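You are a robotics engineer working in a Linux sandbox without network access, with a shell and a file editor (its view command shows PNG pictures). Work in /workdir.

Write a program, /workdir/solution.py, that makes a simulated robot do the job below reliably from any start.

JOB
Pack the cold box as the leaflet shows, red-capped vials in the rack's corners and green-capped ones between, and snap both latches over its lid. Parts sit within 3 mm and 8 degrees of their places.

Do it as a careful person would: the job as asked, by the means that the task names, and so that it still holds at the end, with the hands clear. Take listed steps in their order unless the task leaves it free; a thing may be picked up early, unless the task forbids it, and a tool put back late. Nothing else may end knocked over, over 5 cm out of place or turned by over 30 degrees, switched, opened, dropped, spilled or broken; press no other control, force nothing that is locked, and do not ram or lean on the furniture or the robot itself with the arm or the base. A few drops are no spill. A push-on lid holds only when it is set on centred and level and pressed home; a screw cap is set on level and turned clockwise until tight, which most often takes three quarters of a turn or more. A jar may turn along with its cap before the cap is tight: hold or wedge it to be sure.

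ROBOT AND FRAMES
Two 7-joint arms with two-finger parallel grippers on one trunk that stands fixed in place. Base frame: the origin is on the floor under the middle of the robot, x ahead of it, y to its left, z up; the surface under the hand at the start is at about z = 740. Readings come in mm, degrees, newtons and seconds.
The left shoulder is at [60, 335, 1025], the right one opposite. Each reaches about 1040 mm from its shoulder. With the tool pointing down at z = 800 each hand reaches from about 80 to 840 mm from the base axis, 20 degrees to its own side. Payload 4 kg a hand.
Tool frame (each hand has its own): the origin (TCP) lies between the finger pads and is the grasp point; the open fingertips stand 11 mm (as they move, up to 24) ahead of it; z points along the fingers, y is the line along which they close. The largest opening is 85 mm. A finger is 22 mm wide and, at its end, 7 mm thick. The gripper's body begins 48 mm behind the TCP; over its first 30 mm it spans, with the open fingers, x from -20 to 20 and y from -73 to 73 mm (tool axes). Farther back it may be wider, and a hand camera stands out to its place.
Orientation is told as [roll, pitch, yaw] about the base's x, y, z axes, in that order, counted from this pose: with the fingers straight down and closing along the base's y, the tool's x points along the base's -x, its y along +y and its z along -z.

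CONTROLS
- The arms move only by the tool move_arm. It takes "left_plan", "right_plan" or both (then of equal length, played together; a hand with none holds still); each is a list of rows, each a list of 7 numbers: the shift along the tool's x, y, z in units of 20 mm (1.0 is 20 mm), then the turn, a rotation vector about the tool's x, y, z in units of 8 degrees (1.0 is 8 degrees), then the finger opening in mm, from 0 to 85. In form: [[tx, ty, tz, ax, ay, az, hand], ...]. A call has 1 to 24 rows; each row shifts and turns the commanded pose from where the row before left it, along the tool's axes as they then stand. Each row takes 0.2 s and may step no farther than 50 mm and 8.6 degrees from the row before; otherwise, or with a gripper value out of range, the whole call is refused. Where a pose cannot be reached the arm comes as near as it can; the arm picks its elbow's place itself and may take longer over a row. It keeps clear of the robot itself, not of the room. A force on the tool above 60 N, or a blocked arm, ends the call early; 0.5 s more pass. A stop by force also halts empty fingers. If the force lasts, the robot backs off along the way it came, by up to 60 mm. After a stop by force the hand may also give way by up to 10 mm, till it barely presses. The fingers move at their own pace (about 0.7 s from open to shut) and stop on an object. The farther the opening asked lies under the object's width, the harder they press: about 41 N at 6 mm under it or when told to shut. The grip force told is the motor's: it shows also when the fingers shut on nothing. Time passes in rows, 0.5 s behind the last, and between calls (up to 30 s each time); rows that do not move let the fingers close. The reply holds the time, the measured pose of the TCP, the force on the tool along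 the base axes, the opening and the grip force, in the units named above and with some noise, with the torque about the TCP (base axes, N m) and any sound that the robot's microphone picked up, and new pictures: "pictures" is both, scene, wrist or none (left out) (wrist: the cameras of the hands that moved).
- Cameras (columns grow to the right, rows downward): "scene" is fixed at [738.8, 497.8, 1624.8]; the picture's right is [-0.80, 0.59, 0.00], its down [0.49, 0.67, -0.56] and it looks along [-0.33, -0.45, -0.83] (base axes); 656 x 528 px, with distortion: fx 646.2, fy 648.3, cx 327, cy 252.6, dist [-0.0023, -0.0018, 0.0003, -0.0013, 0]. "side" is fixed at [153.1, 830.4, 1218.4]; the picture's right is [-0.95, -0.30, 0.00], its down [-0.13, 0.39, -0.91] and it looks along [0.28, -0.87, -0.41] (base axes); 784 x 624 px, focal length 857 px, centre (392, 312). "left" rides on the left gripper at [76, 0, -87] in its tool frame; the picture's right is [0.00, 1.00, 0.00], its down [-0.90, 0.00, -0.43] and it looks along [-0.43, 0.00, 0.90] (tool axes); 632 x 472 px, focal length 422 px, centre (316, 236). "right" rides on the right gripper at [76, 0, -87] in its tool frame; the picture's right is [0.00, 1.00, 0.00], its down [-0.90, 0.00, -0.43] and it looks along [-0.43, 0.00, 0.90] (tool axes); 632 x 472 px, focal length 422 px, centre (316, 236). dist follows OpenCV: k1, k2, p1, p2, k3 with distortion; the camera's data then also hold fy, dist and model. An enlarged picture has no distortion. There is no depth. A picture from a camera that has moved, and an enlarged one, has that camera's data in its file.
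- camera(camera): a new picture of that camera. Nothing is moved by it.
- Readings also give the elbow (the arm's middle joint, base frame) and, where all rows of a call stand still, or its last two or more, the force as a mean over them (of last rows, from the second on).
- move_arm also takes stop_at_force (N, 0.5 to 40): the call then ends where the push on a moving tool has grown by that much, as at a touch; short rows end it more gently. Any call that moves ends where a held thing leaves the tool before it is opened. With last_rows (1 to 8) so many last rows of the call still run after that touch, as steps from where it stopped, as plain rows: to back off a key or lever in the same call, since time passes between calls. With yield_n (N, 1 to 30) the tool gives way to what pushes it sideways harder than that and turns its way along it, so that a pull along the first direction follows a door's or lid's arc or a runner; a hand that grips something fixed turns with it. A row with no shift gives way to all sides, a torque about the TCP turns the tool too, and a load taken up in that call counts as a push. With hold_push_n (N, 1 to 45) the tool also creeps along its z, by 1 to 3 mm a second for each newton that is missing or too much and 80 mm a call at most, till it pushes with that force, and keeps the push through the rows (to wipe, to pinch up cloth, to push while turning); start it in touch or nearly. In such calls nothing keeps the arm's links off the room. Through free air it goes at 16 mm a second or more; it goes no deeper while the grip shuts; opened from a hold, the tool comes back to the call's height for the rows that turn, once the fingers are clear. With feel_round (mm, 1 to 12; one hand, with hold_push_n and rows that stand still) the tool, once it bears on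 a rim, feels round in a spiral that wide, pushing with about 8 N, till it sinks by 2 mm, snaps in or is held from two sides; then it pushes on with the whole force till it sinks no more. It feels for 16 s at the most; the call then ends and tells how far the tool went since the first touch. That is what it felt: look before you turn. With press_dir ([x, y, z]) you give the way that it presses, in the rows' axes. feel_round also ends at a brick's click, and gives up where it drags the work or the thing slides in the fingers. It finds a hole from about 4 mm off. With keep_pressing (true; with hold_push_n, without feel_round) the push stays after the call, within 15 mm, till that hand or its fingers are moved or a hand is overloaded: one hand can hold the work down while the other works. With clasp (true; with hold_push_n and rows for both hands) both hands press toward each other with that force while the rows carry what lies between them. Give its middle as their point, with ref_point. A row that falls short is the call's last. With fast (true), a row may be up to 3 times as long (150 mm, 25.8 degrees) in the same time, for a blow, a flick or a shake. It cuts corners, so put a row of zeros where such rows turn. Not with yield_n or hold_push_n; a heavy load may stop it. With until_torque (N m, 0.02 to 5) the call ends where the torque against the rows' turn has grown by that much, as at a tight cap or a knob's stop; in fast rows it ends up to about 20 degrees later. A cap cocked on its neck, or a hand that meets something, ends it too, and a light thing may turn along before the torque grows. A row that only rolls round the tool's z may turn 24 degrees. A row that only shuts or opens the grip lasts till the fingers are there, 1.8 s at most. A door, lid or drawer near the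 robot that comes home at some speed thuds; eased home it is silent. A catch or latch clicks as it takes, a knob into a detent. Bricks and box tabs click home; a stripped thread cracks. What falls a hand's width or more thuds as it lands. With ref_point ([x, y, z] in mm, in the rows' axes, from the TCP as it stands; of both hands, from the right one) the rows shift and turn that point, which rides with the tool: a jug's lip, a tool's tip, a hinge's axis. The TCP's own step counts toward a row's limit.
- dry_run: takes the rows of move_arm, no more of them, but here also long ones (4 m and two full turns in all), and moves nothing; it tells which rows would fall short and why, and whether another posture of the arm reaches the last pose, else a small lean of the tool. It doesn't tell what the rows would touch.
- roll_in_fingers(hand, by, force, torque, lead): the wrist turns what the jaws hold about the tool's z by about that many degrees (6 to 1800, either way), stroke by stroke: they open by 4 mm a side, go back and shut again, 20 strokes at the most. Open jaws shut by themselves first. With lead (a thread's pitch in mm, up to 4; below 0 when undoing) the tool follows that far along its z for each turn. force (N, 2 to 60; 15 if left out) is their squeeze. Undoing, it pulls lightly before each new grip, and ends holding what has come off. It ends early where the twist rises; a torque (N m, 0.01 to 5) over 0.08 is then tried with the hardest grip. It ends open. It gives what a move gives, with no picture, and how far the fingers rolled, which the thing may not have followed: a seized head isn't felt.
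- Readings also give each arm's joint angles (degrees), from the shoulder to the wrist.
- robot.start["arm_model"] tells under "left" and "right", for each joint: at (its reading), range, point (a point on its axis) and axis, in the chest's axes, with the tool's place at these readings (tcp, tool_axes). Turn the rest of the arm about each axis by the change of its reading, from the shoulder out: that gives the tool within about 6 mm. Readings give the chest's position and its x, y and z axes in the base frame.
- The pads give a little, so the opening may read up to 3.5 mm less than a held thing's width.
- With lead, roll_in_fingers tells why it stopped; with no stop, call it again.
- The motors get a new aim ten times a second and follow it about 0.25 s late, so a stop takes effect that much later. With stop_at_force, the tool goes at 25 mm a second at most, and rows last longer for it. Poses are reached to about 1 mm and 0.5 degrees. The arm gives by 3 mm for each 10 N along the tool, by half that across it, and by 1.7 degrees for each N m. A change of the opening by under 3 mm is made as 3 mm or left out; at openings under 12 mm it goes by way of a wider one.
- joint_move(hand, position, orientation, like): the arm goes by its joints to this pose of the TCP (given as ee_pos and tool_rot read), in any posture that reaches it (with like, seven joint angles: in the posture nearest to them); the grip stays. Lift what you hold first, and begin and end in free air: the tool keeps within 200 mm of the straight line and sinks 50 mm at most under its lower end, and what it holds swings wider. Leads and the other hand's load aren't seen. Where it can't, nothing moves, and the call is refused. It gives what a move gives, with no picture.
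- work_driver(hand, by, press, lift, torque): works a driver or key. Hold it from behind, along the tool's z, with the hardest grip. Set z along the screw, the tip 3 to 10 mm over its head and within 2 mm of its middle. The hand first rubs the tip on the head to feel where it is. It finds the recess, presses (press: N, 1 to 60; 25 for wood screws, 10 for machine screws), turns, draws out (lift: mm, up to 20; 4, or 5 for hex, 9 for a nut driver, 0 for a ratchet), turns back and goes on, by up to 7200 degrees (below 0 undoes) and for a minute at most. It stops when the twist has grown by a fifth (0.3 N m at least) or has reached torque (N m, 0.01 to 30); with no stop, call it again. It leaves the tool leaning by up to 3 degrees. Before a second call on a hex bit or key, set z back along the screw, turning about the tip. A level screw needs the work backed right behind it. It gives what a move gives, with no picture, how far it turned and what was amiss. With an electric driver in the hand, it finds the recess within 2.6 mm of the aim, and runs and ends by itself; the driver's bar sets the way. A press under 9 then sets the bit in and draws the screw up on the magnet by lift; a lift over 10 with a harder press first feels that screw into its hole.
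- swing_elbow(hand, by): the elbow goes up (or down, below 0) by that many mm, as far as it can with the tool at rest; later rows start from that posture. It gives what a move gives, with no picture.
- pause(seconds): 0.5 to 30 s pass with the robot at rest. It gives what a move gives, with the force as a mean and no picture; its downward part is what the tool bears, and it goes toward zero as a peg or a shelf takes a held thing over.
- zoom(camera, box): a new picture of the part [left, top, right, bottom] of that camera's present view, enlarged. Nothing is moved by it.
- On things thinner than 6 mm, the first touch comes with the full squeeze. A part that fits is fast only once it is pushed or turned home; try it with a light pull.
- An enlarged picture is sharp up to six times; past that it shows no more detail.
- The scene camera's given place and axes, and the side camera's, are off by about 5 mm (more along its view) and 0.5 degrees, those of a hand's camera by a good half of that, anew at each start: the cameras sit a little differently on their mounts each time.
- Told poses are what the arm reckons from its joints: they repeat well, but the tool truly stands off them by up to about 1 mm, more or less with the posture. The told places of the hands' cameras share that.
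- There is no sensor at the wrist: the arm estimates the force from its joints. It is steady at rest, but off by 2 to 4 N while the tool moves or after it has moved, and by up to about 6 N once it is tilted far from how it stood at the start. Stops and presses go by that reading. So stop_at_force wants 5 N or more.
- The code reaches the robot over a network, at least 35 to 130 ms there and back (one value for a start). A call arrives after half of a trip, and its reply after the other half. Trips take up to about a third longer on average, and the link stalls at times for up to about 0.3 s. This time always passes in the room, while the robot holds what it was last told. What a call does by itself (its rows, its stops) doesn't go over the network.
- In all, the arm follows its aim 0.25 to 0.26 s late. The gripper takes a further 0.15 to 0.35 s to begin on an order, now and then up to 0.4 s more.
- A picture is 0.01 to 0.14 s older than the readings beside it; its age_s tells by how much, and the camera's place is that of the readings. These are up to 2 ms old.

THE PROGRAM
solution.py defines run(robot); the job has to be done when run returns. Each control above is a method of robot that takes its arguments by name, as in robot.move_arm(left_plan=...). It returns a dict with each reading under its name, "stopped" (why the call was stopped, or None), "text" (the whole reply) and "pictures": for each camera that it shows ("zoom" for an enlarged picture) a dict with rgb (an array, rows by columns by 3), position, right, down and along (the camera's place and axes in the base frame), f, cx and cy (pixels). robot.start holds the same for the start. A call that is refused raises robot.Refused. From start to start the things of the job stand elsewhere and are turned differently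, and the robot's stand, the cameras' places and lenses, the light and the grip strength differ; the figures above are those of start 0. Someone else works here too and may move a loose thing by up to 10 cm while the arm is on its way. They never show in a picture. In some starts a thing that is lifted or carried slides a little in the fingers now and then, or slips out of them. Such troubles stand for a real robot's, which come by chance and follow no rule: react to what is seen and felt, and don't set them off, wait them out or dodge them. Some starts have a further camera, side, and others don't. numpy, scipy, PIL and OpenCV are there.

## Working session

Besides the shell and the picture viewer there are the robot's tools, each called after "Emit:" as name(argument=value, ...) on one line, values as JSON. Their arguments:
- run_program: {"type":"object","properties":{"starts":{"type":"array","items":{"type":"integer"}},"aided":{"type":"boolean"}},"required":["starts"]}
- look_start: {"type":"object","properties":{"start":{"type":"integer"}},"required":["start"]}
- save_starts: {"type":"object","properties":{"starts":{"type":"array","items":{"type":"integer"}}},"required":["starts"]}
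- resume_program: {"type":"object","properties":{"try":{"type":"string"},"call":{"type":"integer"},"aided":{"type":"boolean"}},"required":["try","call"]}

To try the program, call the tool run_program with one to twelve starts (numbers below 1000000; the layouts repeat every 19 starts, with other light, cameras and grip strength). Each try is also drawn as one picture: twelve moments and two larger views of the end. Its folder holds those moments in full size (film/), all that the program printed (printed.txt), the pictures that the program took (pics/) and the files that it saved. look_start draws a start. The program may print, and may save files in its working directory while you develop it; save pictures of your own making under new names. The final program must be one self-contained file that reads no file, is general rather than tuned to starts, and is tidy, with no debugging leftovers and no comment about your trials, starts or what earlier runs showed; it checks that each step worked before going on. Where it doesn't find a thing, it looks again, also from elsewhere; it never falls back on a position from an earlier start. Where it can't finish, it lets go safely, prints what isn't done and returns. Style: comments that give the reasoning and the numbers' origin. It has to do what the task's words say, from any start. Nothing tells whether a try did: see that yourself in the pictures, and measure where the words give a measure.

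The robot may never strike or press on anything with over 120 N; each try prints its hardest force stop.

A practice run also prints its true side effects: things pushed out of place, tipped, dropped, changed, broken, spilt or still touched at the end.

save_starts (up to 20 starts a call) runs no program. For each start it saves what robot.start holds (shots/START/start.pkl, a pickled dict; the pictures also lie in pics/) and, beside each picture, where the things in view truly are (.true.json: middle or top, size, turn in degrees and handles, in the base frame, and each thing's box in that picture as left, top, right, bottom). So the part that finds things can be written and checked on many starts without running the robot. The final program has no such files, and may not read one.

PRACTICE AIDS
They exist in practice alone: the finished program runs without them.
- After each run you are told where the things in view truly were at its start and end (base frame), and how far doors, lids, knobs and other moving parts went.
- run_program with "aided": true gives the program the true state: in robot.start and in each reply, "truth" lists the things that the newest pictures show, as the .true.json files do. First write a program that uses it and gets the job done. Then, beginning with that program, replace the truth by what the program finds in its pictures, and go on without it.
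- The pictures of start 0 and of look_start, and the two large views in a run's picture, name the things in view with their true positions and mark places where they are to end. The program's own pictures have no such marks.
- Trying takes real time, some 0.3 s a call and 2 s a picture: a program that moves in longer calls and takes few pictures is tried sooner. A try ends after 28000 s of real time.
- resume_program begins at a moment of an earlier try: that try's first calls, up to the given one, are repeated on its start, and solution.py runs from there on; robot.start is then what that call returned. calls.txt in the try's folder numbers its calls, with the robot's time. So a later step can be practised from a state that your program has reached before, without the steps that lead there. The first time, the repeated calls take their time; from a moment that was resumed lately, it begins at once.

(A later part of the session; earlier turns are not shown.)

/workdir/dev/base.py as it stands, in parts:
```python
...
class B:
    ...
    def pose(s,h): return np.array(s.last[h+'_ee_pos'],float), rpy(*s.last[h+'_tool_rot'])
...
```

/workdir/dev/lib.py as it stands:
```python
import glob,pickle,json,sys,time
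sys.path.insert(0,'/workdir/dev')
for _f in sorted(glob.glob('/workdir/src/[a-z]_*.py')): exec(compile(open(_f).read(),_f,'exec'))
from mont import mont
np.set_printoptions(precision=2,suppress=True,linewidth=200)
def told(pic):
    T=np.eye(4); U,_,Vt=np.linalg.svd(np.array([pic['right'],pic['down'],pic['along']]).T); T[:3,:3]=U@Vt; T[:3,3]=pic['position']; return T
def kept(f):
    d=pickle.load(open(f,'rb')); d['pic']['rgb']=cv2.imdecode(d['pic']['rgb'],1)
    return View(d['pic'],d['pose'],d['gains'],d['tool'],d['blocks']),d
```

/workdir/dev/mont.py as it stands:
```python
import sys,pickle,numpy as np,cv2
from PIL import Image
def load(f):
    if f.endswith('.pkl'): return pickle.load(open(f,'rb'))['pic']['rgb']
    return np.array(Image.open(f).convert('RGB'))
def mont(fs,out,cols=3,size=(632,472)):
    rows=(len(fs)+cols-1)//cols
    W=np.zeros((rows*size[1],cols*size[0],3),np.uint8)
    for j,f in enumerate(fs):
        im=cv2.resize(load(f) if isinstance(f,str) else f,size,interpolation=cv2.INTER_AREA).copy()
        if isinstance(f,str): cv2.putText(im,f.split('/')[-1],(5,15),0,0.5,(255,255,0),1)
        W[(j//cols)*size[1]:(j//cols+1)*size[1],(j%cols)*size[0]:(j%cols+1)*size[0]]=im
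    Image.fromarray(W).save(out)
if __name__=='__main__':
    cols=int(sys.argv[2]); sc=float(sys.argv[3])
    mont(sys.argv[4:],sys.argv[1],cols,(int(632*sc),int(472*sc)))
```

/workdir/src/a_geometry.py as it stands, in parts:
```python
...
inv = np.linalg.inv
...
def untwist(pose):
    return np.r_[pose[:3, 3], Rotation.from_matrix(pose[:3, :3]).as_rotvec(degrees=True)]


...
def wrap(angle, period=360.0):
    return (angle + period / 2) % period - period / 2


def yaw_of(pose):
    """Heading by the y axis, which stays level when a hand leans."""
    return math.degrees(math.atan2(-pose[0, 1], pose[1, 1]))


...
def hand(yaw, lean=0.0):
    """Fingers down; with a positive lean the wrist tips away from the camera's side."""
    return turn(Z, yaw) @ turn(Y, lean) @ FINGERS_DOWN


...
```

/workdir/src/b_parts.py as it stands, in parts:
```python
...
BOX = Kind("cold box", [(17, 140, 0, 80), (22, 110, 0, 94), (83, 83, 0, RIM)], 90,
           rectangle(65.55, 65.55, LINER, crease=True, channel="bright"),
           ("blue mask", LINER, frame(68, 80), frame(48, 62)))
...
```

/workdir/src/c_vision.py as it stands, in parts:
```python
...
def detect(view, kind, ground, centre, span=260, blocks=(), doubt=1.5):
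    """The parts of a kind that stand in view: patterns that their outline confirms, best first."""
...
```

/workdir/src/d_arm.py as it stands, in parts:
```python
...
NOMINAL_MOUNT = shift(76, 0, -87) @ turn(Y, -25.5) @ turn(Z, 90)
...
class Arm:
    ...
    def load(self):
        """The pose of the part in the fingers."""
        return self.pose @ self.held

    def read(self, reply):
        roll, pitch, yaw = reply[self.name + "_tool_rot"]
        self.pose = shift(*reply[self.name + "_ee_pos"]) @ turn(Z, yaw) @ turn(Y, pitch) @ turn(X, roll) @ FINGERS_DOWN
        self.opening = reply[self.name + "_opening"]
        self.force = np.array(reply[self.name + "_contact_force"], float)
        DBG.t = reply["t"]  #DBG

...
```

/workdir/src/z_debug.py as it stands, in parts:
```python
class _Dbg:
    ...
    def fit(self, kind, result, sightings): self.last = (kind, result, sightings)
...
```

Emit:
run_program(starts=[1,2,3,4,5,6])

```text
start 1: the program ran to its end; ended at 688 s after 434 calls; force stops 0; side effects: none; picture: runs/013_start1/film.png
truly, at the start (base frame, mm): blue cold box middle [432.0, -42.0, 805.0], turned -87.0 degrees; coolant pack middle [278.0, 291.0, 782.0], turned 3.0 degrees; coolant pack middle [281.0, 238.0, 782.0], turned 3.0 degrees; coolant pack middle [283.0, 185.0, 782.0], turned 3.0 degrees; coolant pack middle [286.0, 132.0, 782.0], turned 3.0 degrees; white vial rack middle [275.0, -50.0, 780.0], turned -87.0 degrees; red-capped vial middle [310.0, -133.0, 767.0], turned -137.0 degrees; green-capped vial middle [301.0, 36.0, 767.0], turned -137.0 degrees; red-capped vial middle [328.0, -190.0, 767.0], turned -5.0 degrees; green-capped vial middle [317.0, 76.0, 767.0], turned 140.0 degrees; green-capped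 vial middle [256.0, 34.0, 767.0], turned -57.0 degrees; red-capped vial middle [265.0, -136.0, 767.0], turned -57.0 degrees; green-capped vial middle [261.0, 73.0, 767.0], turned -171.0 degrees; red-capped vial middle [268.0, -181.0, 767.0], turned -17.0 degrees; grey inner cover middle [492.0, 268.0, 754.0], turned -173.0 degrees; yellow temperature logger middle [306.0, -348.0, 756.0], turned 14.0 degrees
truly, at the end (base frame, mm): blue cold box middle [432.0, -42.0, 805.0], turned -87.0 degrees; coolant pack middle [430.0, 12.0, 798.0], turned 3.0 degrees; coolant pack middle [486.0, -40.0, 798.0], turned -87.0 degrees; coolant pack middle [379.0, -45.0, 798.0], turned -87.0 degrees; coolant pack middle [435.0, -95.0, 798.0], turned 3.0 degrees; white vial rack middle [433.0, -41.0, 796.0], turned 3.0 degrees; red-capped vial middle [460.0, -64.0, 787.0], turned 109.0 degrees; green-capped vial middle [434.0, -66.0, 787.0], turned -178.0 degrees; red-capped vial middle [409.0, -67.0, 787.0], turned -122.0 degrees; green-capped vial middle [408.0, -42.0, 787.0], turned 52.0 degrees; green-capped vial middle [432.0, -16.0, 787.0], turned -23.0 degrees; red-capped vial middle [407.0, -17.0, 787.0], turned 154.0 degrees; green-capped vial middle [458.0, -40.0, 787.0], turned -76.0 degrees; red-capped vial middle [456.0, -14.0, 787.0], turned -87.0 degrees; grey inner cover middle [433.0, -41.0, 841.0], turned -177.0 degrees; yellow temperature logger middle [433.0, -40.0, 847.0], turned 14.0 degrees

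start 2: the program ran to its end; ended at 113 s after 46 calls; force stops 0; side effects: none; picture: runs/013_start2/film.png
truly, at the start (base frame, mm): blue cold box middle [475.0, -70.0, 805.0], turned -90.0 degrees; coolant pack middle [338.0, 269.0, 782.0], turned 0.0 degrees; coolant pack middle [338.0, 216.0, 782.0], turned 0.0 degrees; coolant pack middle [338.0, 163.0, 782.0], turned 0.0 degrees; coolant pack middle [338.0, 110.0, 782.0], turned 0.0 degrees; white vial rack middle [317.0, -71.0, 780.0], turned -90.0 degrees; red-capped vial middle [348.0, -155.0, 767.0], turned -140.0 degrees; green-capped vial middle [348.0, 15.0, 767.0], turned -140.0 degrees; red-capped vial middle [349.0, -200.0, 767.0], turned -100.0 degrees; green-capped vial middle [348.0, 60.0, 767.0], turned -100.0 degrees; green-capped vial middle [303.0, 14.0, 767.0], turned -60.0 degrees; red-capped vial middle [303.0, -156.0, 767.0], turned -60.0 degrees; green-capped vial middle [303.0, 59.0, 767.0], turned -20.0 degrees; red-capped vial middle [298.0, -220.0, 767.0], turned 65.0 degrees; grey inner cover middle [491.0, 231.0, 754.0], turned 65.0 degrees; yellow temperature logger middle [309.0, -385.0, 756.0], turned -44.0 degrees
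truly, at the end (base frame, mm): blue cold box middle [475.0, -70.0, 805.0], turned -90.0 degrees; coolant pack middle [338.0, 269.0, 782.0], turned 0.0 degrees; coolant pack middle [338.0, 216.0, 782.0], turned 0.0 degrees; coolant pack middle [338.0, 163.0, 782.0], turned 0.0 degrees; coolant pack middle [338.0, 110.0, 782.0], turned 0.0 degrees; white vial rack middle [317.0, -71.0, 780.0], turned -90.0 degrees; red-capped vial middle [348.0, -155.0, 767.0], turned -140.0 degrees; green-capped vial middle [348.0, 15.0, 767.0], turned -140.0 degrees; red-capped vial middle [349.0, -200.0, 767.0], turned -100.0 degrees; green-capped vial middle [348.0, 60.0, 767.0], turned -100.0 degrees; green-capped vial middle [303.0, 14.0, 767.0], turned -60.0 degrees; red-capped vial middle [303.0, -156.0, 767.0], turned -60.0 degrees; green-capped vial middle [303.0, 59.0, 767.0], turned -20.0 degrees; red-capped vial middle [298.0, -220.0, 767.0], turned 65.0 degrees; grey inner cover middle [491.0, 231.0, 754.0], turned 65.0 degrees; yellow temperature logger middle [309.0, -385.0, 756.0], turned -44.0 degrees
Not done: no coolant pack was found

start 3: the program ran to its end; ended at 399 s after 264 calls; force stops 0; side effects: cold red is still touched; picture: runs/013_start3/film.png
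truly, at the start (base frame, mm): blue cold box middle [538.0, 8.0, 805.0], turned -90.0 degrees; coolant pack middle [398.0, 348.0, 782.0], turned 0.0 degrees; coolant pack middle [399.0, 295.0, 782.0], turned 0.0 degrees; coolant pack middle [399.0, 242.0, 782.0], turned 0.0 degrees; coolant pack middle [399.0, 189.0, 782.0], turned 0.0 degrees; white vial rack middle [380.0, 7.0, 780.0], turned -90.0 degrees; red-capped vial middle [411.0, -77.0, 767.0], turned -140.0 degrees; green-capped vial middle [410.0, 93.0, 767.0], turned -140.0 degrees; red-capped vial middle [411.0, -122.0, 767.0], turned -100.0 degrees; green-capped vial middle [410.0, 138.0, 767.0], turned -100.0 degrees; green-capped vial middle [365.0, 92.0, 767.0], turned -60.0 degrees; red-capped vial middle [366.0, -78.0, 767.0], turned -60.0 degrees; green-capped vial middle [365.0, 137.0, 767.0], turned -20.0 degrees; red-capped vial middle [366.0, -123.0, 767.0], turned -20.0 degrees; grey inner cover middle [565.0, 286.0, 754.0], turned -155.0 degrees; yellow temperature logger middle [358.0, -249.0, 756.0], turned 144.0 degrees
truly, at the end (base frame, mm): blue cold box middle [538.0, 8.0, 805.0], turned -90.0 degrees; coolant pack middle [537.0, 62.0, 798.0], turned 0.0 degrees; coolant pack middle [591.0, 8.0, 798.0], turned 90.0 degrees; coolant pack middle [484.0, 7.0, 798.0], turned -90.0 degrees; coolant pack middle [538.0, -46.0, 798.0], turned 0.0 degrees; white vial rack middle [538.0, 8.0, 796.0], turned 0.0 degrees; red-capped vial middle [411.0, -77.0, 767.0], turned -140.0 degrees; green-capped vial middle [410.0, 93.0, 767.0], turned -140.0 degrees; red-capped vial middle [514.0, -14.0, 906.0], turned 7.0 degrees; green-capped vial middle [410.0, 138.0, 767.0], turned -100.0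 degrees; green-capped vial middle [365.0, 92.0, 767.0], turned -60.0 degrees; red-capped vial middle [513.0, 33.0, 787.0], turned 2.0 degrees; green-capped vial middle [365.0, 137.0, 767.0], turned -20.0 degrees; red-capped vial middle [563.0, 34.0, 787.0], turned -52.0 degrees; grey inner cover middle [565.0, 286.0, 754.0], turned -155.0 degrees; yellow temperature logger middle [358.0, -249.0, 756.0], turned 144.0 degrees
Not done: the red-capped vial did not go in

start 4: the program ran to its end; ended at 4 s after 2 calls; force stops 0; side effects: none; picture: runs/013_start4/film.png
truly, at the start (base frame, mm): blue cold box middle [483.0, 64.0, 805.0], turned -93.0 degrees; coolant pack middle [367.0, 412.0, 782.0], turned -3.0 degrees; coolant pack middle [364.0, 359.0, 782.0], turned -3.0 degrees; coolant pack middle [361.0, 306.0, 782.0], turned -3.0 degrees; coolant pack middle [358.0, 253.0, 782.0], turned -3.0 degrees; white vial rack middle [326.0, 74.0, 780.0], turned -93.0 degrees; red-capped vial middle [352.0, -13.0, 767.0], turned -143.0 degrees; green-capped vial middle [362.0, 157.0, 767.0], turned -143.0 degrees; red-capped vial middle [336.0, -57.0, 767.0], turned 98.0 degrees; green-capped vial middle [365.0, 202.0, 767.0], turned -103.0 degrees; green-capped vial middle [317.0, 160.0, 767.0], turned -63.0 degrees; red-capped vial middle [291.0, 10.0, 767.0], turned 129.0 degrees; green-capped vial middle [320.0, 204.0, 767.0], turned -23.0 degrees; red-capped vial middle [304.0, -55.0, 767.0], turned -23.0 degrees; grey inner cover middle [537.0, 381.0, 754.0], turned -79.0 degrees; yellow temperature logger middle [300.0, -199.0, 756.0], turned -89.0 degrees
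truly, at the end (base frame, mm): blue cold box middle [483.0, 64.0, 805.0], turned -93.0 degrees; coolant pack middle [367.0, 412.0, 782.0], turned -3.0 degrees; coolant pack middle [364.0, 359.0, 782.0], turned -3.0 degrees; coolant pack middle [361.0, 306.0, 782.0], turned -3.0 degrees; coolant pack middle [358.0, 253.0, 782.0], turned -3.0 degrees; white vial rack middle [326.0, 74.0, 780.0], turned -93.0 degrees; red-capped vial middle [352.0, -13.0, 767.0], turned -143.0 degrees; green-capped vial middle [362.0, 157.0, 767.0], turned -143.0 degrees; red-capped vial middle [336.0, -57.0, 767.0], turned 98.0 degrees; green-capped vial middle [365.0, 202.0, 767.0], turned -103.0 degrees; green-capped vial middle [317.0, 160.0, 767.0], turned -63.0 degrees; red-capped vial middle [291.0, 10.0, 767.0], turned 129.0 degrees; green-capped vial middle [320.0, 204.0, 767.0], turned -23.0 degrees; red-capped vial middle [304.0, -55.0, 767.0], turned -23.0 degrees; grey inner cover middle [537.0, 381.0, 754.0], turned -79.0 degrees; yellow temperature logger middle [300.0, -199.0, 756.0], turned -89.0 degrees
Not done: the left arm fell short of its aim

start 5: the program ran to its end; ended at 3 s after 2 calls; force stops 0; side effects: none; picture: runs/013_start5/film.png
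truly, at the start (base frame, mm): blue cold box middle [528.0, 30.0, 805.0], turned -89.0 degrees; coolant pack middle [387.0, 368.0, 782.0], turned 1.0 degrees; coolant pack middle [388.0, 315.0, 782.0], turned 1.0 degrees; coolant pack middle [388.0, 262.0, 782.0], turned 1.0 degrees; coolant pack middle [389.0, 209.0, 782.0], turned 1.0 degrees; white vial rack middle [380.0, 18.0, 780.0], turned 5.0 degrees; red-capped vial middle [402.0, -57.0, 767.0], turned -139.0 degrees; green-capped vial middle [400.0, 113.0, 767.0], turned -139.0 degrees; red-capped vial middle [402.0, -102.0, 767.0], turned -99.0 degrees; green-capped vial middle [400.0, 158.0, 767.0], turned -99.0 degrees; green-capped vial middle [366.0, 119.0, 767.0], turned 86.0 degrees; red-capped vial middle [357.0, -57.0, 767.0], turned -59.0 degrees; green-capped vial middle [355.0, 158.0, 767.0], turned -19.0 degrees; red-capped vial middle [357.0, -102.0, 767.0], turned -19.0 degrees; grey inner cover middle [570.0, 363.0, 754.0], turned 107.0 degrees; yellow temperature logger middle [361.0, -251.0, 756.0], turned -62.0 degrees
truly, at the end (base frame, mm): blue cold box middle [528.0, 30.0, 805.0], turned -89.0 degrees; coolant pack middle [387.0, 368.0, 782.0], turned 1.0 degrees; coolant pack middle [388.0, 315.0, 782.0], turned 1.0 degrees; coolant pack middle [388.0, 262.0, 782.0], turned 1.0 degrees; coolant pack middle [389.0, 209.0, 782.0], turned 1.0 degrees; white vial rack middle [380.0, 18.0, 780.0], turned 5.0 degrees; red-capped vial middle [402.0, -57.0, 767.0], turned -139.0 degrees; green-capped vial middle [400.0, 113.0, 767.0], turned -139.0 degrees; red-capped vial middle [402.0, -102.0, 767.0], turned -99.0 degrees; green-capped vial middle [400.0, 158.0, 767.0], turned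 -99.0 degrees; green-capped vial middle [366.0, 119.0, 767.0], turned 86.0 degrees; red-capped vial middle [357.0, -57.0, 767.0], turned -59.0 degrees; green-capped vial middle [355.0, 158.0, 767.0], turned -19.0 degrees; red-capped vial middle [357.0, -102.0, 767.0], turned -19.0 degrees; grey inner cover middle [570.0, 363.0, 754.0], turned 107.0 degrees; yellow temperature logger middle [361.0, -251.0, 756.0], turned -62.0 degrees
Not done: the left arm fell short of its aim

start 6: the program ran to its end; ended at 42 s after 20 calls; force stops 0; side effects: none; picture: runs/013_start6/film.png
truly, at the start (base frame, mm): blue cold box middle [582.0, 30.0, 805.0], turned -90.0 degrees; coolant pack middle [445.0, 370.0, 782.0], turned 0.0 degrees; coolant pack middle [445.0, 317.0, 782.0], turned 0.0 degrees; coolant pack middle [445.0, 264.0, 782.0], turned 0.0 degrees; coolant pack middle [445.0, 211.0, 782.0], turned 0.0 degrees; white vial rack middle [424.0, 30.0, 780.0], turned -90.0 degrees; red-capped vial middle [455.0, -55.0, 767.0], turned -140.0 degrees; green-capped vial middle [455.0, 115.0, 767.0], turned -140.0 degrees; red-capped vial middle [455.0, -100.0, 767.0], turned -100.0 degrees; green-capped vial middle [455.0, 160.0, 767.0], turned -100.0 degrees; green-capped vial middle [410.0, 115.0, 767.0], turned -60.0 degrees; red-capped vial middle [410.0, -55.0, 767.0], turned -60.0 degrees; green-capped vial middle [416.0, 178.0, 767.0], turned -163.0 degrees; red-capped vial middle [397.0, -97.0, 767.0], turned 114.0 degrees; grey inner cover middle [628.0, 262.0, 754.0], turned 164.0 degrees; yellow temperature logger middle [419.0, -158.0, 756.0], turned 30.0 degrees
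truly, at the end (base frame, mm): blue cold box middle [582.0, 30.0, 805.0], turned -90.0 degrees; coolant pack middle [445.0, 370.0, 782.0], turned 0.0 degrees; coolant pack middle [445.0, 317.0, 782.0], turned 0.0 degrees; coolant pack middle [445.0, 264.0, 782.0], turned 0.0 degrees; coolant pack middle [445.0, 211.0, 782.0], turned 0.0 degrees; white vial rack middle [424.0, 30.0, 780.0], turned -90.0 degrees; red-capped vial middle [455.0, -55.0, 767.0], turned -140.0 degrees; green-capped vial middle [455.0, 115.0, 767.0], turned -140.0 degrees; red-capped vial middle [455.0, -100.0, 767.0], turned -100.0 degrees; green-capped vial middle [455.0, 160.0, 767.0], turned -100.0 degrees; green-capped vial middle [410.0, 115.0, 767.0], turned -60.0 degrees; red-capped vial middle [410.0, -55.0, 767.0], turned -60.0 degrees; green-capped vial middle [416.0, 178.0, 767.0], turned -163.0 degrees; red-capped vial middle [397.0, -97.0, 767.0], turned 114.0 degrees; grey inner cover middle [628.0, 262.0, 754.0], turned 164.0 degrees; yellow temperature logger middle [419.0, -158.0, 756.0], turned 30.0 degrees
Not done: the left arm fell short of its aim
```

```bash
cd /workdir; for s in 4 5 6; do echo == $s; cut -c1-170 runs/013_start$s/log.txt; done; echo == 2; cut -c1-200 runs/013_start2/log.txt | tail -4; echo == 3; tail -32 runs/013_start3/log.txt | cut -c1-200; echo == 1; grep -e SLID -e STOP -e placed -e latch -e lid runs/013_start1/log.txt | cut -c1-150
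```

```text
== 4
[0 0s] box [470.   58.1 756.2] -4.045409541565249 (1.0, 96, np.float64(1.383537363402608))
== 5
[0 0s] box [527.3  36.5 759. ] 0.22865248541422606 (1.0, 96, np.float64(1.5826037695146848))
== 6
[0 0s] box [581.5  27.2 742.1] 0.29668091647614114 (1.0, 96, np.float64(1.2548635926855418))
[10 22s] mount right [-0.91, 2.65, 3.76, 0.23, -0.05, 0.2, -2.25, 0.98, -0.29, -0.17, 0.0] [0.09, 0.21] [581.9  29.7 747.7]
[14 32s] survey {'coolant pack': [], 'vial rack': [(424.0, 30.0, 748.0, 0)], 'red-capped vial': [(454.0, -100.0, 748.0, 0), (396.0, -97.0, 746.0, 0), (409.0, -55.0, 748.0
== 2
[32 76s] survey {'coolant pack': [], 'vial rack': [(317.0, -70.0, 750.0, 0)], 'red-capped vial': [(298.0, -220.0, 747.0, 0), (349.0, -201.0, 747.0, 0), (303.0, -156.0, 747.0, 0), (349.0, -155.0, 748.0
[36 86s] survey {'coolant pack': [], 'vial rack': [(317.0, -70.0, 750.0, 0)], 'red-capped vial': [(298.0, -220.0, 747.0, 0), (349.0, -201.0, 747.0, 0), (303.0, -156.0, 747.0, 0), (349.0, -155.0, 748.0
[40 97s] survey {'coolant pack': [], 'vial rack': [(317.0, -70.0, 750.0, 0)], 'red-capped vial': [(298.0, -220.0, 747.0, 0), (349.0, -201.0, 747.0, 0), (303.0, -156.0, 747.0, 0), (349.0, -155.0, 748.0
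[44 108s] survey {'coolant pack': [(337.0, 164.0, 750.0, -90)], 'vial rack': [(316.0, -70.0, 749.0, 0)], 'red-capped vial': [(298.0, -220.0, 747.0, 0), (349.0, -201.0, 747.0, 0), (303.0, -156.0, 747.0
== 3
[196 310s] load 0.54 SLID [-0.7  0.5  0.5  0.5  1.2  0. ] [0.89, 48.0, 0.17] 15.0
[196 310s] box refit [-0.38, -1.35, -0.16, 0.04] [0.7, 35.0, 0.17]
[196 310s] base [0.1, 4.0, 16.08, 89.52] [0.91, 112.0, 0.15]
[206 322s] settled 9 [-0.3 -0.2 -0.2] [ 0.1  0.  -0. ]
[207 323s] lowered [-0.6 -0.7  4.7 -0.1 -0.1  0. ] [ 0.1 -0.9  1.9]
[210 327s] placed [-0.  -0.5 -1.7  0.   0.  -0. ] [1.0, 35.0, 0.35]
[212 330s] grasp red-capped vial [ 412.4 -122.6  748.2] -0.0 (np.float64(14.57486356825585), np.int64(120), Hold(lean=-15, offset=-5))
[215 338s] pick 30 [ 411.2 -123.6  748.2] -0.0 [1.0, 36.0, 0.16]
[215 338s]    all [ 411.1 -123.3  747.9] -0.0
[217 341s] pick 0 [ 410.6 -123.2  747.9] -0.0 [1.0, 36.0, 0.14]
[217 341s]    all [ 411.  -123.6  748.2] -0.0
[219 342s] settled 2 [ 0.7  0.1 -0.5] [ 0.1 -0.   0.1]
[220 344s] closed 15.0 [ 1.6 -1.6  2.7]
[221 344s] grasped [-1.1 -0.9  0.  -0.   0.   0. ] [0.83, 19.0, 0.28]
[226 352s] load 0.31 SLID [ 0.9  1.4 -1.7 -2.5 -2.5 -0.1] [0.62, 35.0, 0.74] 15.0
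[226 352s] box refit [-1.49, -0.21, -0.21, 0.27] [0.84, 48.0, 0.16]
[226 352s] base [-0.11, 3.91, 16.2, 89.51] [0.91, 151.0, 0.14]
[236 363s] settled 9 [-0.  -0.3  0.5] [ 0.2  0.3 -0.1]
[237 365s] STOP stopped in row 5 (right hand): the force on the tool changed by as much as was asked; the commanded pose now lies on the row's line, as far along as the tool got [] [524.7  -3.7 836.4]
[238 366s] lowered [ 0.3 -0.8 14.   0.1  0.2 -0. ] [ 0.5 -0.7  2.5]
[243 371s] load 0.59 15.0
[243 371s] box refit [-0.31, 0.85, 0.67, -0.1] [0.88, 50.0, 0.15]
[243 371s] base [-0.12, 3.73, 16.15, 89.64] [0.88, 129.0, 0.15]
[246 377s] settled 2 [ 0.3 -0.1 -0.4] [ 0.2  0.2 -0.1]
[247 379s] STOP stopped in row 5 (right hand): the force on the tool changed by as much as was asked; the commanded pose now lies on the row's line, as far along as the tool got [] [523.6  -3.3 836.2]
[248 380s] lowered [ 0.3 -0.  13.2  0.1  0.2 -0. ] [-1.1 -1.8  3.1]
[253 385s] load 0.57 15.0
[253 385s] box refit [0.38, 0.21, 0.11, -0.2] [0.86, 49.0, 0.15]
[253 385s] base [-0.24, 3.45, 16.08, 89.78] [0.86, 127.0, 0.16]
[260 394s] settled 6 [-0.1 -0.3 -0.4] [ 0.  -0.2  0. ]
[261 396s] STOP stopped in row 5 (right hand): the force on the tool changed by as much as was asked; the commanded pose now lies on the row's line, as far along as the tool got [] [524.1  -4.1 836.5]
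[262 397s] lowered [-0.3 -0.3 13.3 -0.2 -0.1  0. ] [-0.8 -1.3  1.1]
== 1
[14 33s] survey {'coolant pack': [], 'vial rack': [(275.0, -50.0, 748.0, 3)], 'red-capped vial': [(328.0, -191.0, 747.0, 0), (268.0, -181.0, 747.0, 0)
[28 64s] survey {'coolant pack': [(284.0, 183.0, 749.0, -85), (275.0, 288.0, 749.0, -85), (288.0, 130.0, 748.0, -85), (280.0, 236.0, 749.0, -85)], 'vi
[49 98s] STOP stopped in row 15 (left hand): the force on the tool changed by as much as was asked; the commanded pose now lies on the row's line, as 
[54 104s] load 0.23 SLID [ 1.   0.1 -3.3  0.1  0.2 -1. ] [0.9, 71.0, 0.27] 14.8
[65 119s] placed [-0.3  0.7  0.5  0.   0.  -0. ] [0.86, 84.0, 0.22]
[77 138s] load 0.3 SLID [-0.7  0.5 -0.3  0.3  0.5 -3.7] [1.0, 77.0, 0.28] 14.8
[85 151s] placed [ 0.   0.3  0.3  0.   0.  -0.2] [0.86, 83.0, 0.21]
[103 178s] STOP stopped in row 3 (left hand): the force on the tool changed by as much as was asked; the commanded pose now lies on the row's line, as
[117 197s] placed [ 0.2  0.7 -0.   0.   0.  -0. ] [1.0, 29.0, 0.61]
[138 230s] placed [-0.1 -0.3 -0.1  0.   0.  -0.3] [0.9, 28.0, 0.52]
[157 262s] placed [ 0.1 -0.   0.5  0.   0.  -0.5] [0.89, 235.0, 0.12]
[181 297s] placed [ 0.4 -0.6 -1.5  0.   0.   0. ] [0.83, 29.0, 0.44]
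[196 318s] load 0.48 SLID [-0.3 -0.5  0.1 -1.   0.1  0. ] [0.96, 52.0, 0.41] 14.4
[202 329s] placed [-0.4 -0.7 -0.7  0.   0.  -0. ] [0.61, 22.0, 0.77]
[215 352s] load 0.64 SLID [-0.4 -0.3  0.1 -0.5  0.3 -0. ] [0.98, 57.0, 0.33] 14.8
[226 367s] placed [ 0.7  0.  -1.   0.   0.  -0. ] [0.83, 30.0, 0.75]
[239 386s] load 0.63 SLID [-0.3  0.2  0.1  0.5  0.7  0. ] [0.91, 49.0, 0.2] 14.8
[245 397s] placed [-0.5 -0.4 -1.6  0.   0.   0. ] [0.97, 35.0, 0.42]
[262 422s] load 0.64 SLID [ 0.4 -0.2  0.7  0.3 -0.6 -0. ] [0.96, 43.0, 0.24] 14.8
[272 436s] placed [-0.2  0.2 -1.7  0.   0.   0. ] [1.0, 36.0, 0.47]
[287 456s] load 0.46 SLID [ 0.8 -0.2  0.1 -0.1 -1.2  0. ] [0.96, 52.0, 0.33] 14.8
[294 468s] placed [ 0.3  0.4  0.3  0.   0.  -0. ] [0.88, 23.0, 0.73]
[315 498s] placed [-0.2  0.6 -1.6  0.   0.  -0. ] [1.0, 36.0, 0.49]
[329 516s] load 0.5 SLID [ 0.6  0.   1.2  0.8 -0.1  0. ] [1.0, 52.0, 0.24] 14.8
[337 529s] placed [-0.3  0.6 -1.1  0.   0.  -0. ] [1.0, 35.0, 0.48]
[352 550s] load 0.66 SLID [ 0.  -0.1  0.2  0.4 -0.2 -0.3] [0.78, 121.0, 0.09] 53.6
[361 561s] placed [-0.   0.3  0.3  0.   0.   0.1] [0.98, 145.0, 0.12]
[375 582s] load 0.54 SLID [-0.  -0.2 -0.6  1.7  0.  -0. ] [1.0, 58.0, 0.22] 45.5
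[388 595s] placed [-0.1  0.5 -0.3  0.   0.   0. ] [1.0, 42.0, 0.46]
[392 600s] grasp lid [ 462.4 -286.1  747.9] -11.7 (np.float64(39.51582195581781), np.int64(270), Hold(lean=0, offset=0))
[410 622s] placed [-0.3  0.3 -0.5  0.   0.   0.1] [0.96, 92.0, 0.09]
[412 626s] lid [-1.4  1.7 -1.4  0.   0.   0.4] [0.85, 103.0, 0.24]
[413 630s] STOP stopped in row 9 (right hand): the arm was blocked (upper arm on something outside); the commanded pose is now the measured one [] [ 4
[417 635s] lid [-0.1 -0.1 -0.1  0.   0.  -0.1] [0.94, 114.0, 0.24]
[418 641s] STOP stopped in row 15 (right hand): the arm was blocked; the commanded pose is now the measured one [] [ 444.2 -218.7  805.2] [-1.2  1.   
[422 647s] lid [ 0.1  0.  -0.2  0.   0.   0. ] [0.9, 109.0, 0.25]
[424 659s] STOP None ['heard: click'] [ 439.2 -158.2  872.9] [ 0.9 -2.4  1.8] 0.0
[424 659s] latch [  0.7 -91.3 126.5] [ 0.9 -2.4  1.8] ['heard: click']
[429 669s] lid [ 1.2 -0.9  0.3  0.   0.  -0.5] [0.64, 78.0, 0.33]
[431 682s] STOP None ['heard: click'] [424.5  74.7 874.6] [ 1.  -0.6 -0.2] 0.0
[431 682s] latch [ -0.1  90.3 126.3] [ 1.  -0.6 -0.2] ['heard: click']
```

```bash
cd /workdir; python3 - <<'E'
import pickle,numpy as np
np.set_printoptions(precision=2,suppress=True,linewidth=200)
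for s in range(0,19):
    d=pickle.load(open(f'shots/{s}/start.pkl','rb'))
    print(s,np.round(d['left_ee_pos']),np.round(d['left_tool_rot']),np.round(d['left_joint angles']),'|',np.round(d['right_ee_pos']),np.round(d['right_joint angles']),np.round(d['chest position']))
print(d['arm_model']['left'])
print([ (j['axis'],j['range']) for j in d['arm_model']['right']['joints']] if 'joints' in d['arm_model']['right'] else '')
print(d['text'][:1500])
E
head -3 runs/013_start3/log.txt | cut -c1-200; grep mount runs/013_start[123]/log.txt | cut -c1-200; grep STOP runs/013_start1/log.txt | cut -c1-20,130-300
```

```text
0 [ 420.  187. 1071.] [0. 0. 0.] [ -4.  13. -32.  89.   7.  80. 151.] | [ 514. -177. 1042.] [ -6.  29. -42.  76.  19.  82. 145.] [   0.   -0. 1025.]
1 [ 443.  120. 1070.] [0. 0. 0.] [  9.  20. -29.  80.  10.  82. 143.] | [ 410. -209. 1120.] [-30.  17. -67.  83.  16.  90. 144.] [  -0.   -0. 1025.]
2 [ 437.  142. 1050.] [-0.  0.  0.] [  4.  19. -31.  86.  10.  78. 144.] | [ 440. -319. 1070.] [-51.  35. -90.  90.  35.  90. 141.] [  -0.    0. 1025.]
3 [ 460.  289. 1052.] [-0.  0.  0.] [-42.  31. -77.  89.  30.  84. 144.] | [ 448. -106. 1064.] [ 12.  21. -26.  79.   9.  82. 142.] [   0.   -0. 1025.]
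4 [ 512.  363. 1057.] [ 0. -0.  0.] [  30.   25.   53.   81.  -20.   83. -157.] | [ 375.  -29. 1069.] [ 40.  17.  -5.  82.   2.  81. 135.] [   0.   -0. 1025.]
5 [ 541.  377. 1043.] [0. 0. 0.] [  21.   28.   45.   77.  -20.   83. -158.] | [ 432. -158. 1074.] [ -6.  18. -42.  84.  12.  82. 143.] [   0.    0. 1025.]
6 [ 460.  290. 1046.] [-0. -0.  0.] [132. -40.  87.  93.  40.  90. 134.] | [ 453.  -77. 1076.] [ 20.  23. -20.  74.   8.  85. 141.] [   0.    0. 1025.]
7 [ 452.   86. 1118.] [-0. -0.  0.] [ 19.  22. -20.  68.   8.  92. 142.] | [ 421. -344. 1095.] [117. -36.  77.  92.  36.  96. 141.] [   0.   -0. 1025.]
8 [ 424.  180. 1130.] [0. 0. 0.] [ -7.  14. -40.  78.   9.  91. 148.] | [ 438. -139. 1045.] [  0.  20. -37.  86.  12.  78. 142.] [   0.    0. 1025.]
9 [ 443.  122. 1042.] [0. 0. 0.] [  6.  21. -32.  84.  12.  78. 141.] | [ 416. -197. 1099.] [-29.  22. -72.  85.  21.  88. 138.] [   0.    0. 1025.]
10 [ 429.  167. 1087.] [0. 0. 0.] [  2.  15. -28.  84.   7.  83. 149.] | [ 442. -128. 1107.] [  4.  20. -35.  75.  11.  89. 142.] [  -0.   -0. 1025.]
11 [ 398.  231. 1116.] [-0.  0.  0.] [-33.  12. -61.  87.  10.  88. 152.] | [ 447. -108. 1088.] [ 13.  20. -25.  76.   9.  86. 143.] [   0.   -0. 1025.]
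12 [ 420.  346. 1114.] [ 0. -0.  0.] [ -57.   36. -101.   86.   36.  100.  141.] | [ 452.  -86. 1102.] [ 19.  22. -20.  70.   7.  89. 142.] [  -0.    0. 1025.]
13 [ 409.  209. 1101.] [0. 0. 0.] [ -9.  10. -34.  87.   6.  85. 155.] | [ 440. -134. 1099.] [  5.  18. -32.  77.  10.  87. 144.] [   0.   -0. 1025.]
14 [ 399.  228. 1130.] [ 0. -0.  0.] [-42.  26. -90.  84.  26.  96. 134.] | [ 441. -130. 1068.] [  1.  21. -38.  82.  13.  82. 140.] [  -0.    0. 1025.]
15 [ 451.   89. 1053.] [0. 0. 0.] [ 17.  23. -22.  79.   9.  80. 141.] | [ 382. -256. 1121.] [124. -30.  74.  92.  29.  96. 131.] [   0.   -0. 1025.]
16 [ 427.  169. 1111.] [ 0.  0. -0.] [ -3.  15. -36.  80.   9.  88. 148.] | [ 447. -110. 1064.] [ 10.  21. -28.  80.  10.  82. 141.] [  -0.   -0. 1025.]
17 [ 451.   90. 1092.] [0. 0. 0.] [ 17.  22. -22.  72.   8.  87. 142.] | [ 458. -408. 1120.] [  33.   18.   64.   80.  -16.   92. -151.] [   0.    0. 1025.]
18 [ 452.   84. 1049.] [0. 0. 0.] [ 17.  23. -23.  79.   9.  80. 140.] | [ 454. -299. 1077.] [-44.  27. -74.  86.  26.  86. 149.] [   0.   -0. 1025.]
{'at': [17.08, 23.26, -22.82, 78.62, 8.95, 79.88, 140.18], 'range': [[-175.0, 175.0], [-126.0, 126.0], [-175.0, 175.0], [2.0, 145.0], [-175.0, 175.0], [-117.0, 117.0], [-175.0, 175.0]], 'point': [[60.0, 330.0, -128.4], [61.6, 335.1, 0.0], [142.9, 316.8, 193.3], [218.4, 287.5, 387.5], [372.1, 151.2, 351.9], [452.1, 84.3, 333.3], [452.0, 84.2, 165.9]], 'axis': [[0.0, 0.0, -1.0], [0.2936, 0.9559, 0.0], [0.3774, -0.1159, 0.9187], [0.6113, 0.7764, -0.1532], [0.7564, -0.6302, -0.1755], [0.6401, 0.7683, 0.0], [0.0001, -0.0002, -1.0]], 'slides': [False, False, False, False, False, False, False], 'tcp': [452.1, 84.1, 23.8], 'tool_axes': [[-1.0, -0.0004, -0.0001], [-0.0004, 1.0, -0.0002], [0.0001, -0.0002, -1.0]]}

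t: 0.0
left_ee_pos: [451.8, 84.3, 1048.7]
left_tool_rot: [0.0, 0.0, 0.0]
left_contact_force: [0.0, 0.0, 0.0]
left_moment: [0.0, 0.0, 0.0]
left_opening: 85.2
left_gripper_force: 0.1
left_joint angles: [17.1, 23.3, -22.8, 78.6, 8.9, 79.9, 140.2]
left_elbow: [218.0, 288.1, 1412.1]
right_ee_pos: [453.8, -299.4, 1076.6]
right_tool_rot: [0.0, 0.0, -0.1]
right_contact_force: [0.0, 0.0, 0.0]
right_moment: [0.0, 0.0, 0.0]
right_opening: 85.2
right_gripper_force: 0.1
right_joint angles: [-43.6, 26.8, -74.2, 86.2, 25.7, 86.3, 149.4]
right_elbow: [187.1, -463.9, 1403.1]
chest position: [0.0, -0.0, 1024.7]
chest axes: [[1.0, 0.0004, 0.0], [-0.0004, 1.0, 0.0], [0.0, 0.0, 1.0]]
[0 0s] box [541.8   1.3 753.3] 0.6748562696685346 (1.0, 96, np.float64(1.9958200455509938))
[10 22s] mount right [0.58, 1.75, 1.07, -0.49, -0.34, -1.55, -3.94, 1.89, -0.19, 1.42, 0.01] [0.18, 0.4] [538.2   8.2 747.8]
[14 32s] survey {'coolant pack': [], 'vial rack': [(378.0, 6.0, 748.0, 2)], 'red-capped vial': [(367.0, -124.0, 747.0, 0), (412.0, -123.0, 747.0, 0), (366.0, -79.0, 747.0, 0), (411.0, -78.0, 748.0, 0)
runs/013_start1/log.txt:[10 23s] mount right [0.85, -4.39, -0.21, 0.06, -0.26, -0.25, 4.57, 0.18, -0.41, 0.15, 0.0] [0.09, 0.26] [433.2 -41.8 747.6]
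runs/013_start1/log.txt:[24 54s] mount left [-0.58, -0.4, -0.77, -0.22, 0.58, -1.42, -0.4, -1.08, -0.16, 1.5, 0.01] [0.17, 0.43] [431.4 -41.4 747.4]
runs/013_start2/log.txt:[10 23s] mount right [2.38, -1.91, -1.39, 0.09, -0.24, -0.28, 2.54, -1.08, 0.64, 0.21, -0.02] [0.15, 0.32] [475.5 -70.1 748.6]
runs/013_start2/log.txt:[24 55s] mount left [-2.67, 0.97, -1.67, -0.14, -0.02, 0.06, -1.15, 2.68, -0.59, -0.09, 0.01] [0.16, 0.36] [474.7 -70.1 748.1]
runs/013_start3/log.txt:[10 22s] mount right [0.58, 1.75, 1.07, -0.49, -0.34, -1.55, -3.94, 1.89, -0.19, 1.42, 0.01] [0.18, 0.4] [538.2   8.2 747.8]
runs/013_start3/log.txt:[24 54s] mount left [0.53, 2.96, 3.59, -0.09, -0.04, -0.44, -4.04, -0.1, -0.05, 0.43, 0.0] [0.1, 0.27] [537.2   7.3 747.8]
[49 98s] STOP stoppen the row's line, as far along as the tool got [] [430.1   5.2 850.4] [-0.2 -0.1 -0.1] 14.8
[103 178s] STOP stopon the row's line, as far along as the tool got [] [386.4 -45.8 917.2] [ 0.3  1.  -0.7] 14.8
[413 630s] STOP stope measured one [] [ 444.5 -225.3  854.7] [-0.3  0.2  2.1] 0.0
[418 641s] STOP stop  805.2] [-1.2  1.   0.4] 0.0
[424 659s] STOP None
[431 682s] STOP None
```

```bash
cd /workdir; ls runs/013_start1/film runs/013_start4/film | tr '\n' ' '; python3 - <<'E'
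exec(open('/workdir/dev/lib.py').read())
f1=sorted(glob.glob('runs/013_start1/film/*')); f4=sorted(glob.glob('runs/013_start4/film/*')); f6=sorted(glob.glob('runs/013_start6/film/*'))
mont([f for f in f1 if 'scene' in f or True][-5:-2]+f4[-3:-2]+f6[-4:-2],'/tmp/m.png',3,(632,472))
E
```

```text
runs/013_start1/film: 00_0s.png 01_39s.png 02_63s.png 03_98s.png 04_122s.png 05_174s.png 06_216s.png 07_299s.png 08_373s.png 09_521s.png 10_613s.png 11_688s.png  runs/013_start4/film: 00_0s.png 01_0s.png 02_0s.png 03_0s.png 04_0s.png 05_0s.png 06_4s.png 07_4s.png 08_4s.png 09_4s.png 10_4s.png 11_4s.png 
```

View /tmp/m.png

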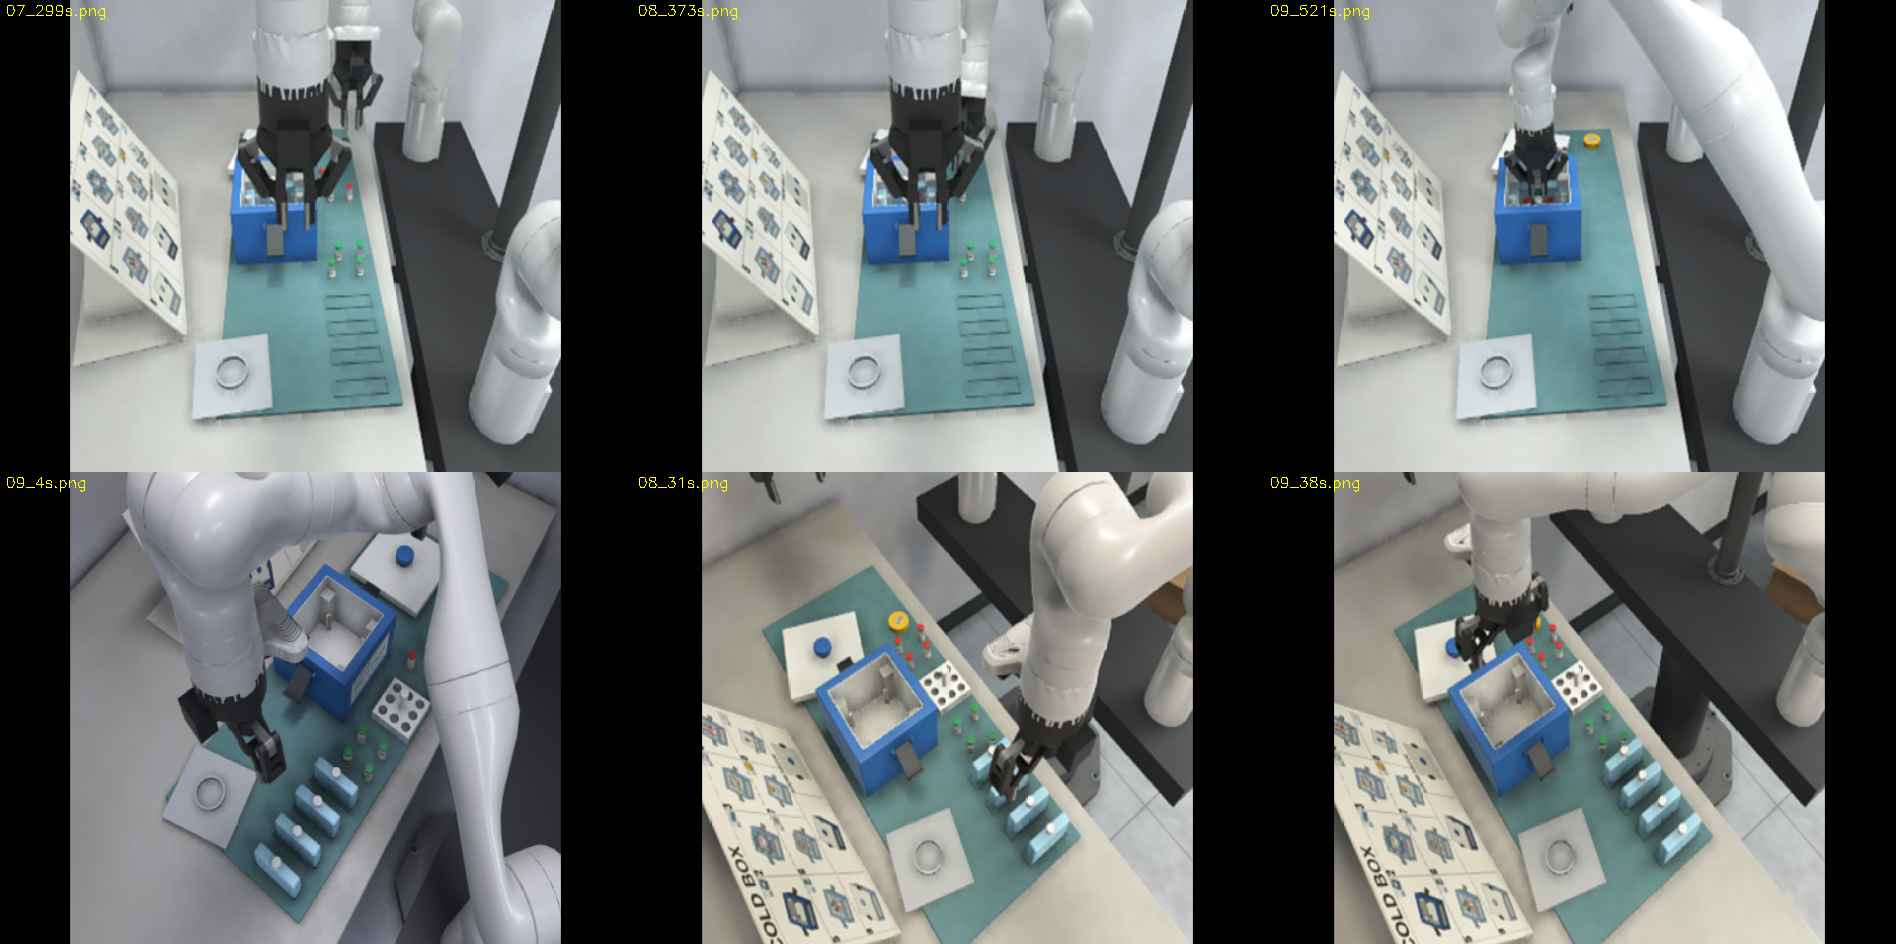

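```bash
cd /workdir; cat > dev/t_cal.py <<'E'
exec(open('/workdir/dev/lib.py').read())
for run,first in (('013_start3',0),('013_start1',4),('013_start1',0)):
    fs=sorted(glob.glob(f'/workdir/runs/{run}/v*_cal.pkl'))[first:first+4]
    print(run,first)
    for f in fs:
        v,d=kept(f); v.pose=v.tool@NOMINAL_MOUNT
        r=detect(v,BOX,748,v.tool[:2,3],260)[0]
        g=fit(BOX,r.pose,[v],(3,3,3,3,3,3),(2,2))
        print(untwist(inv(told(v.picture))@v.pose), r.pose[:3,3],round(wrap(yaw_of(r.pose),90),2),r.quality, untwist(inv(r.pose)@g.pose), v.picture.get('age_s'), np.round(untwist(inv(hand(round(yaw_of(v.tool)/90)*90))@v.tool)[3:],1))
E
python3 dev/t_cal.py
```

```text
013_start3 0
[ 1.75  1.29  0.1  -0.02  0.03  0.04] [540.85  12.71 748.22] 0.19 1.0 [ 0.53  0.75  0.06  0.44 -0.31  0.01] 0.022 [ 0.1 11.9 -0. ]
[-0.43  1.15  0.76 -0.05 -0.14  0.  ] [534.34  10.48 746.32] 0.28 1.0 [-0.8   0.69  0.26  0.43  0.35  0.08] 0.02 [  0.2 -12.    0.1]
[ 1.2   1.25 -0.03 -0.09  0.02  0.03] [540.11  12.01 747.62] 0.28 1.0 [ 1.02  0.88  0.15  0.46 -0.64  0.04] 0.043 [-0.2  0.2 -0.3]
[ 0.22 -0.99  0.   -0.01  0.09  0.05] [542.17   6.32 748.17] 0.18 1.0 [ 0.72 -0.99  0.01 -0.6  -0.43  0.  ] 0.042 [ 0.3 14.9  0.3]
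013_start1 4
[ 0.   -0.9   0.09  0.08  0.04 -0.1 ] [432.72 -42.13 746.84] 3.08 1.0 [ 0.   -0.3   0.04 -0.17 -0.    0.  ] 0.031 [ 0.  12.  -0.1]
[-1.13 -0.11  0.47 -0.01  0.03 -0.12] [431.52 -42.1  746.39] 3.07 1.0 [-0.05 -0.01  0.01 -0.01  0.02 -0.  ] 0.038 [ -0.1 -11.9   0.2]
[ 0.35 -0.65  0.1   0.08  0.07 -0.07] [432.38 -41.65 746.64] 3.05 1.0 [-0.16  0.18 -0.04  0.1   0.1   0.01] 0.034 [ 0.1  0.1 -0. ]
[ 0.76  0.64  0.51 -0.01  0.13 -0.07] [431.78 -40.34 746.48] 3.1 1.0 [-0.43  0.1  -0.03  0.06  0.26  0.  ] 0.043 [-0.1 14.9 -0.1]
013_start1 0
[ 1.35 -0.03 -0.01 -0.13  0.   -0.03] [433.85 -46.44 748.54] 2.68 1.0 [ 0.53  0.11  0.02  0.06 -0.31  0.01] 0.044 [-0.1 11.9  0. ]
[ 0.15  1.6   1.03  0.04 -0.02 -0.08] [437.03 -41.28 750.27] 2.79 1.0 [ 0.43  0.4  -0.14  0.25 -0.19  0.05] 0.041 [ -0.1 -11.9  -0. ]
[ 1.57  0.18 -0.02 -0.08  0.03 -0.08] [433.62 -46.16 749.2 ] 2.76 1.0 [ 0.53 -0.01  0.02 -0.01 -0.33  0.03] 0.027 [ 0.   0.3 -0.1]
[-0.21 -1.15 -0.14 -0.08  0.12 -0.06] [428.68 -42.21 748.33] 2.77 1.0 [ 0.22 -0.14  0.02 -0.09 -0.13  0.  ] 0.03 [-0.2 14.8  0. ]
```

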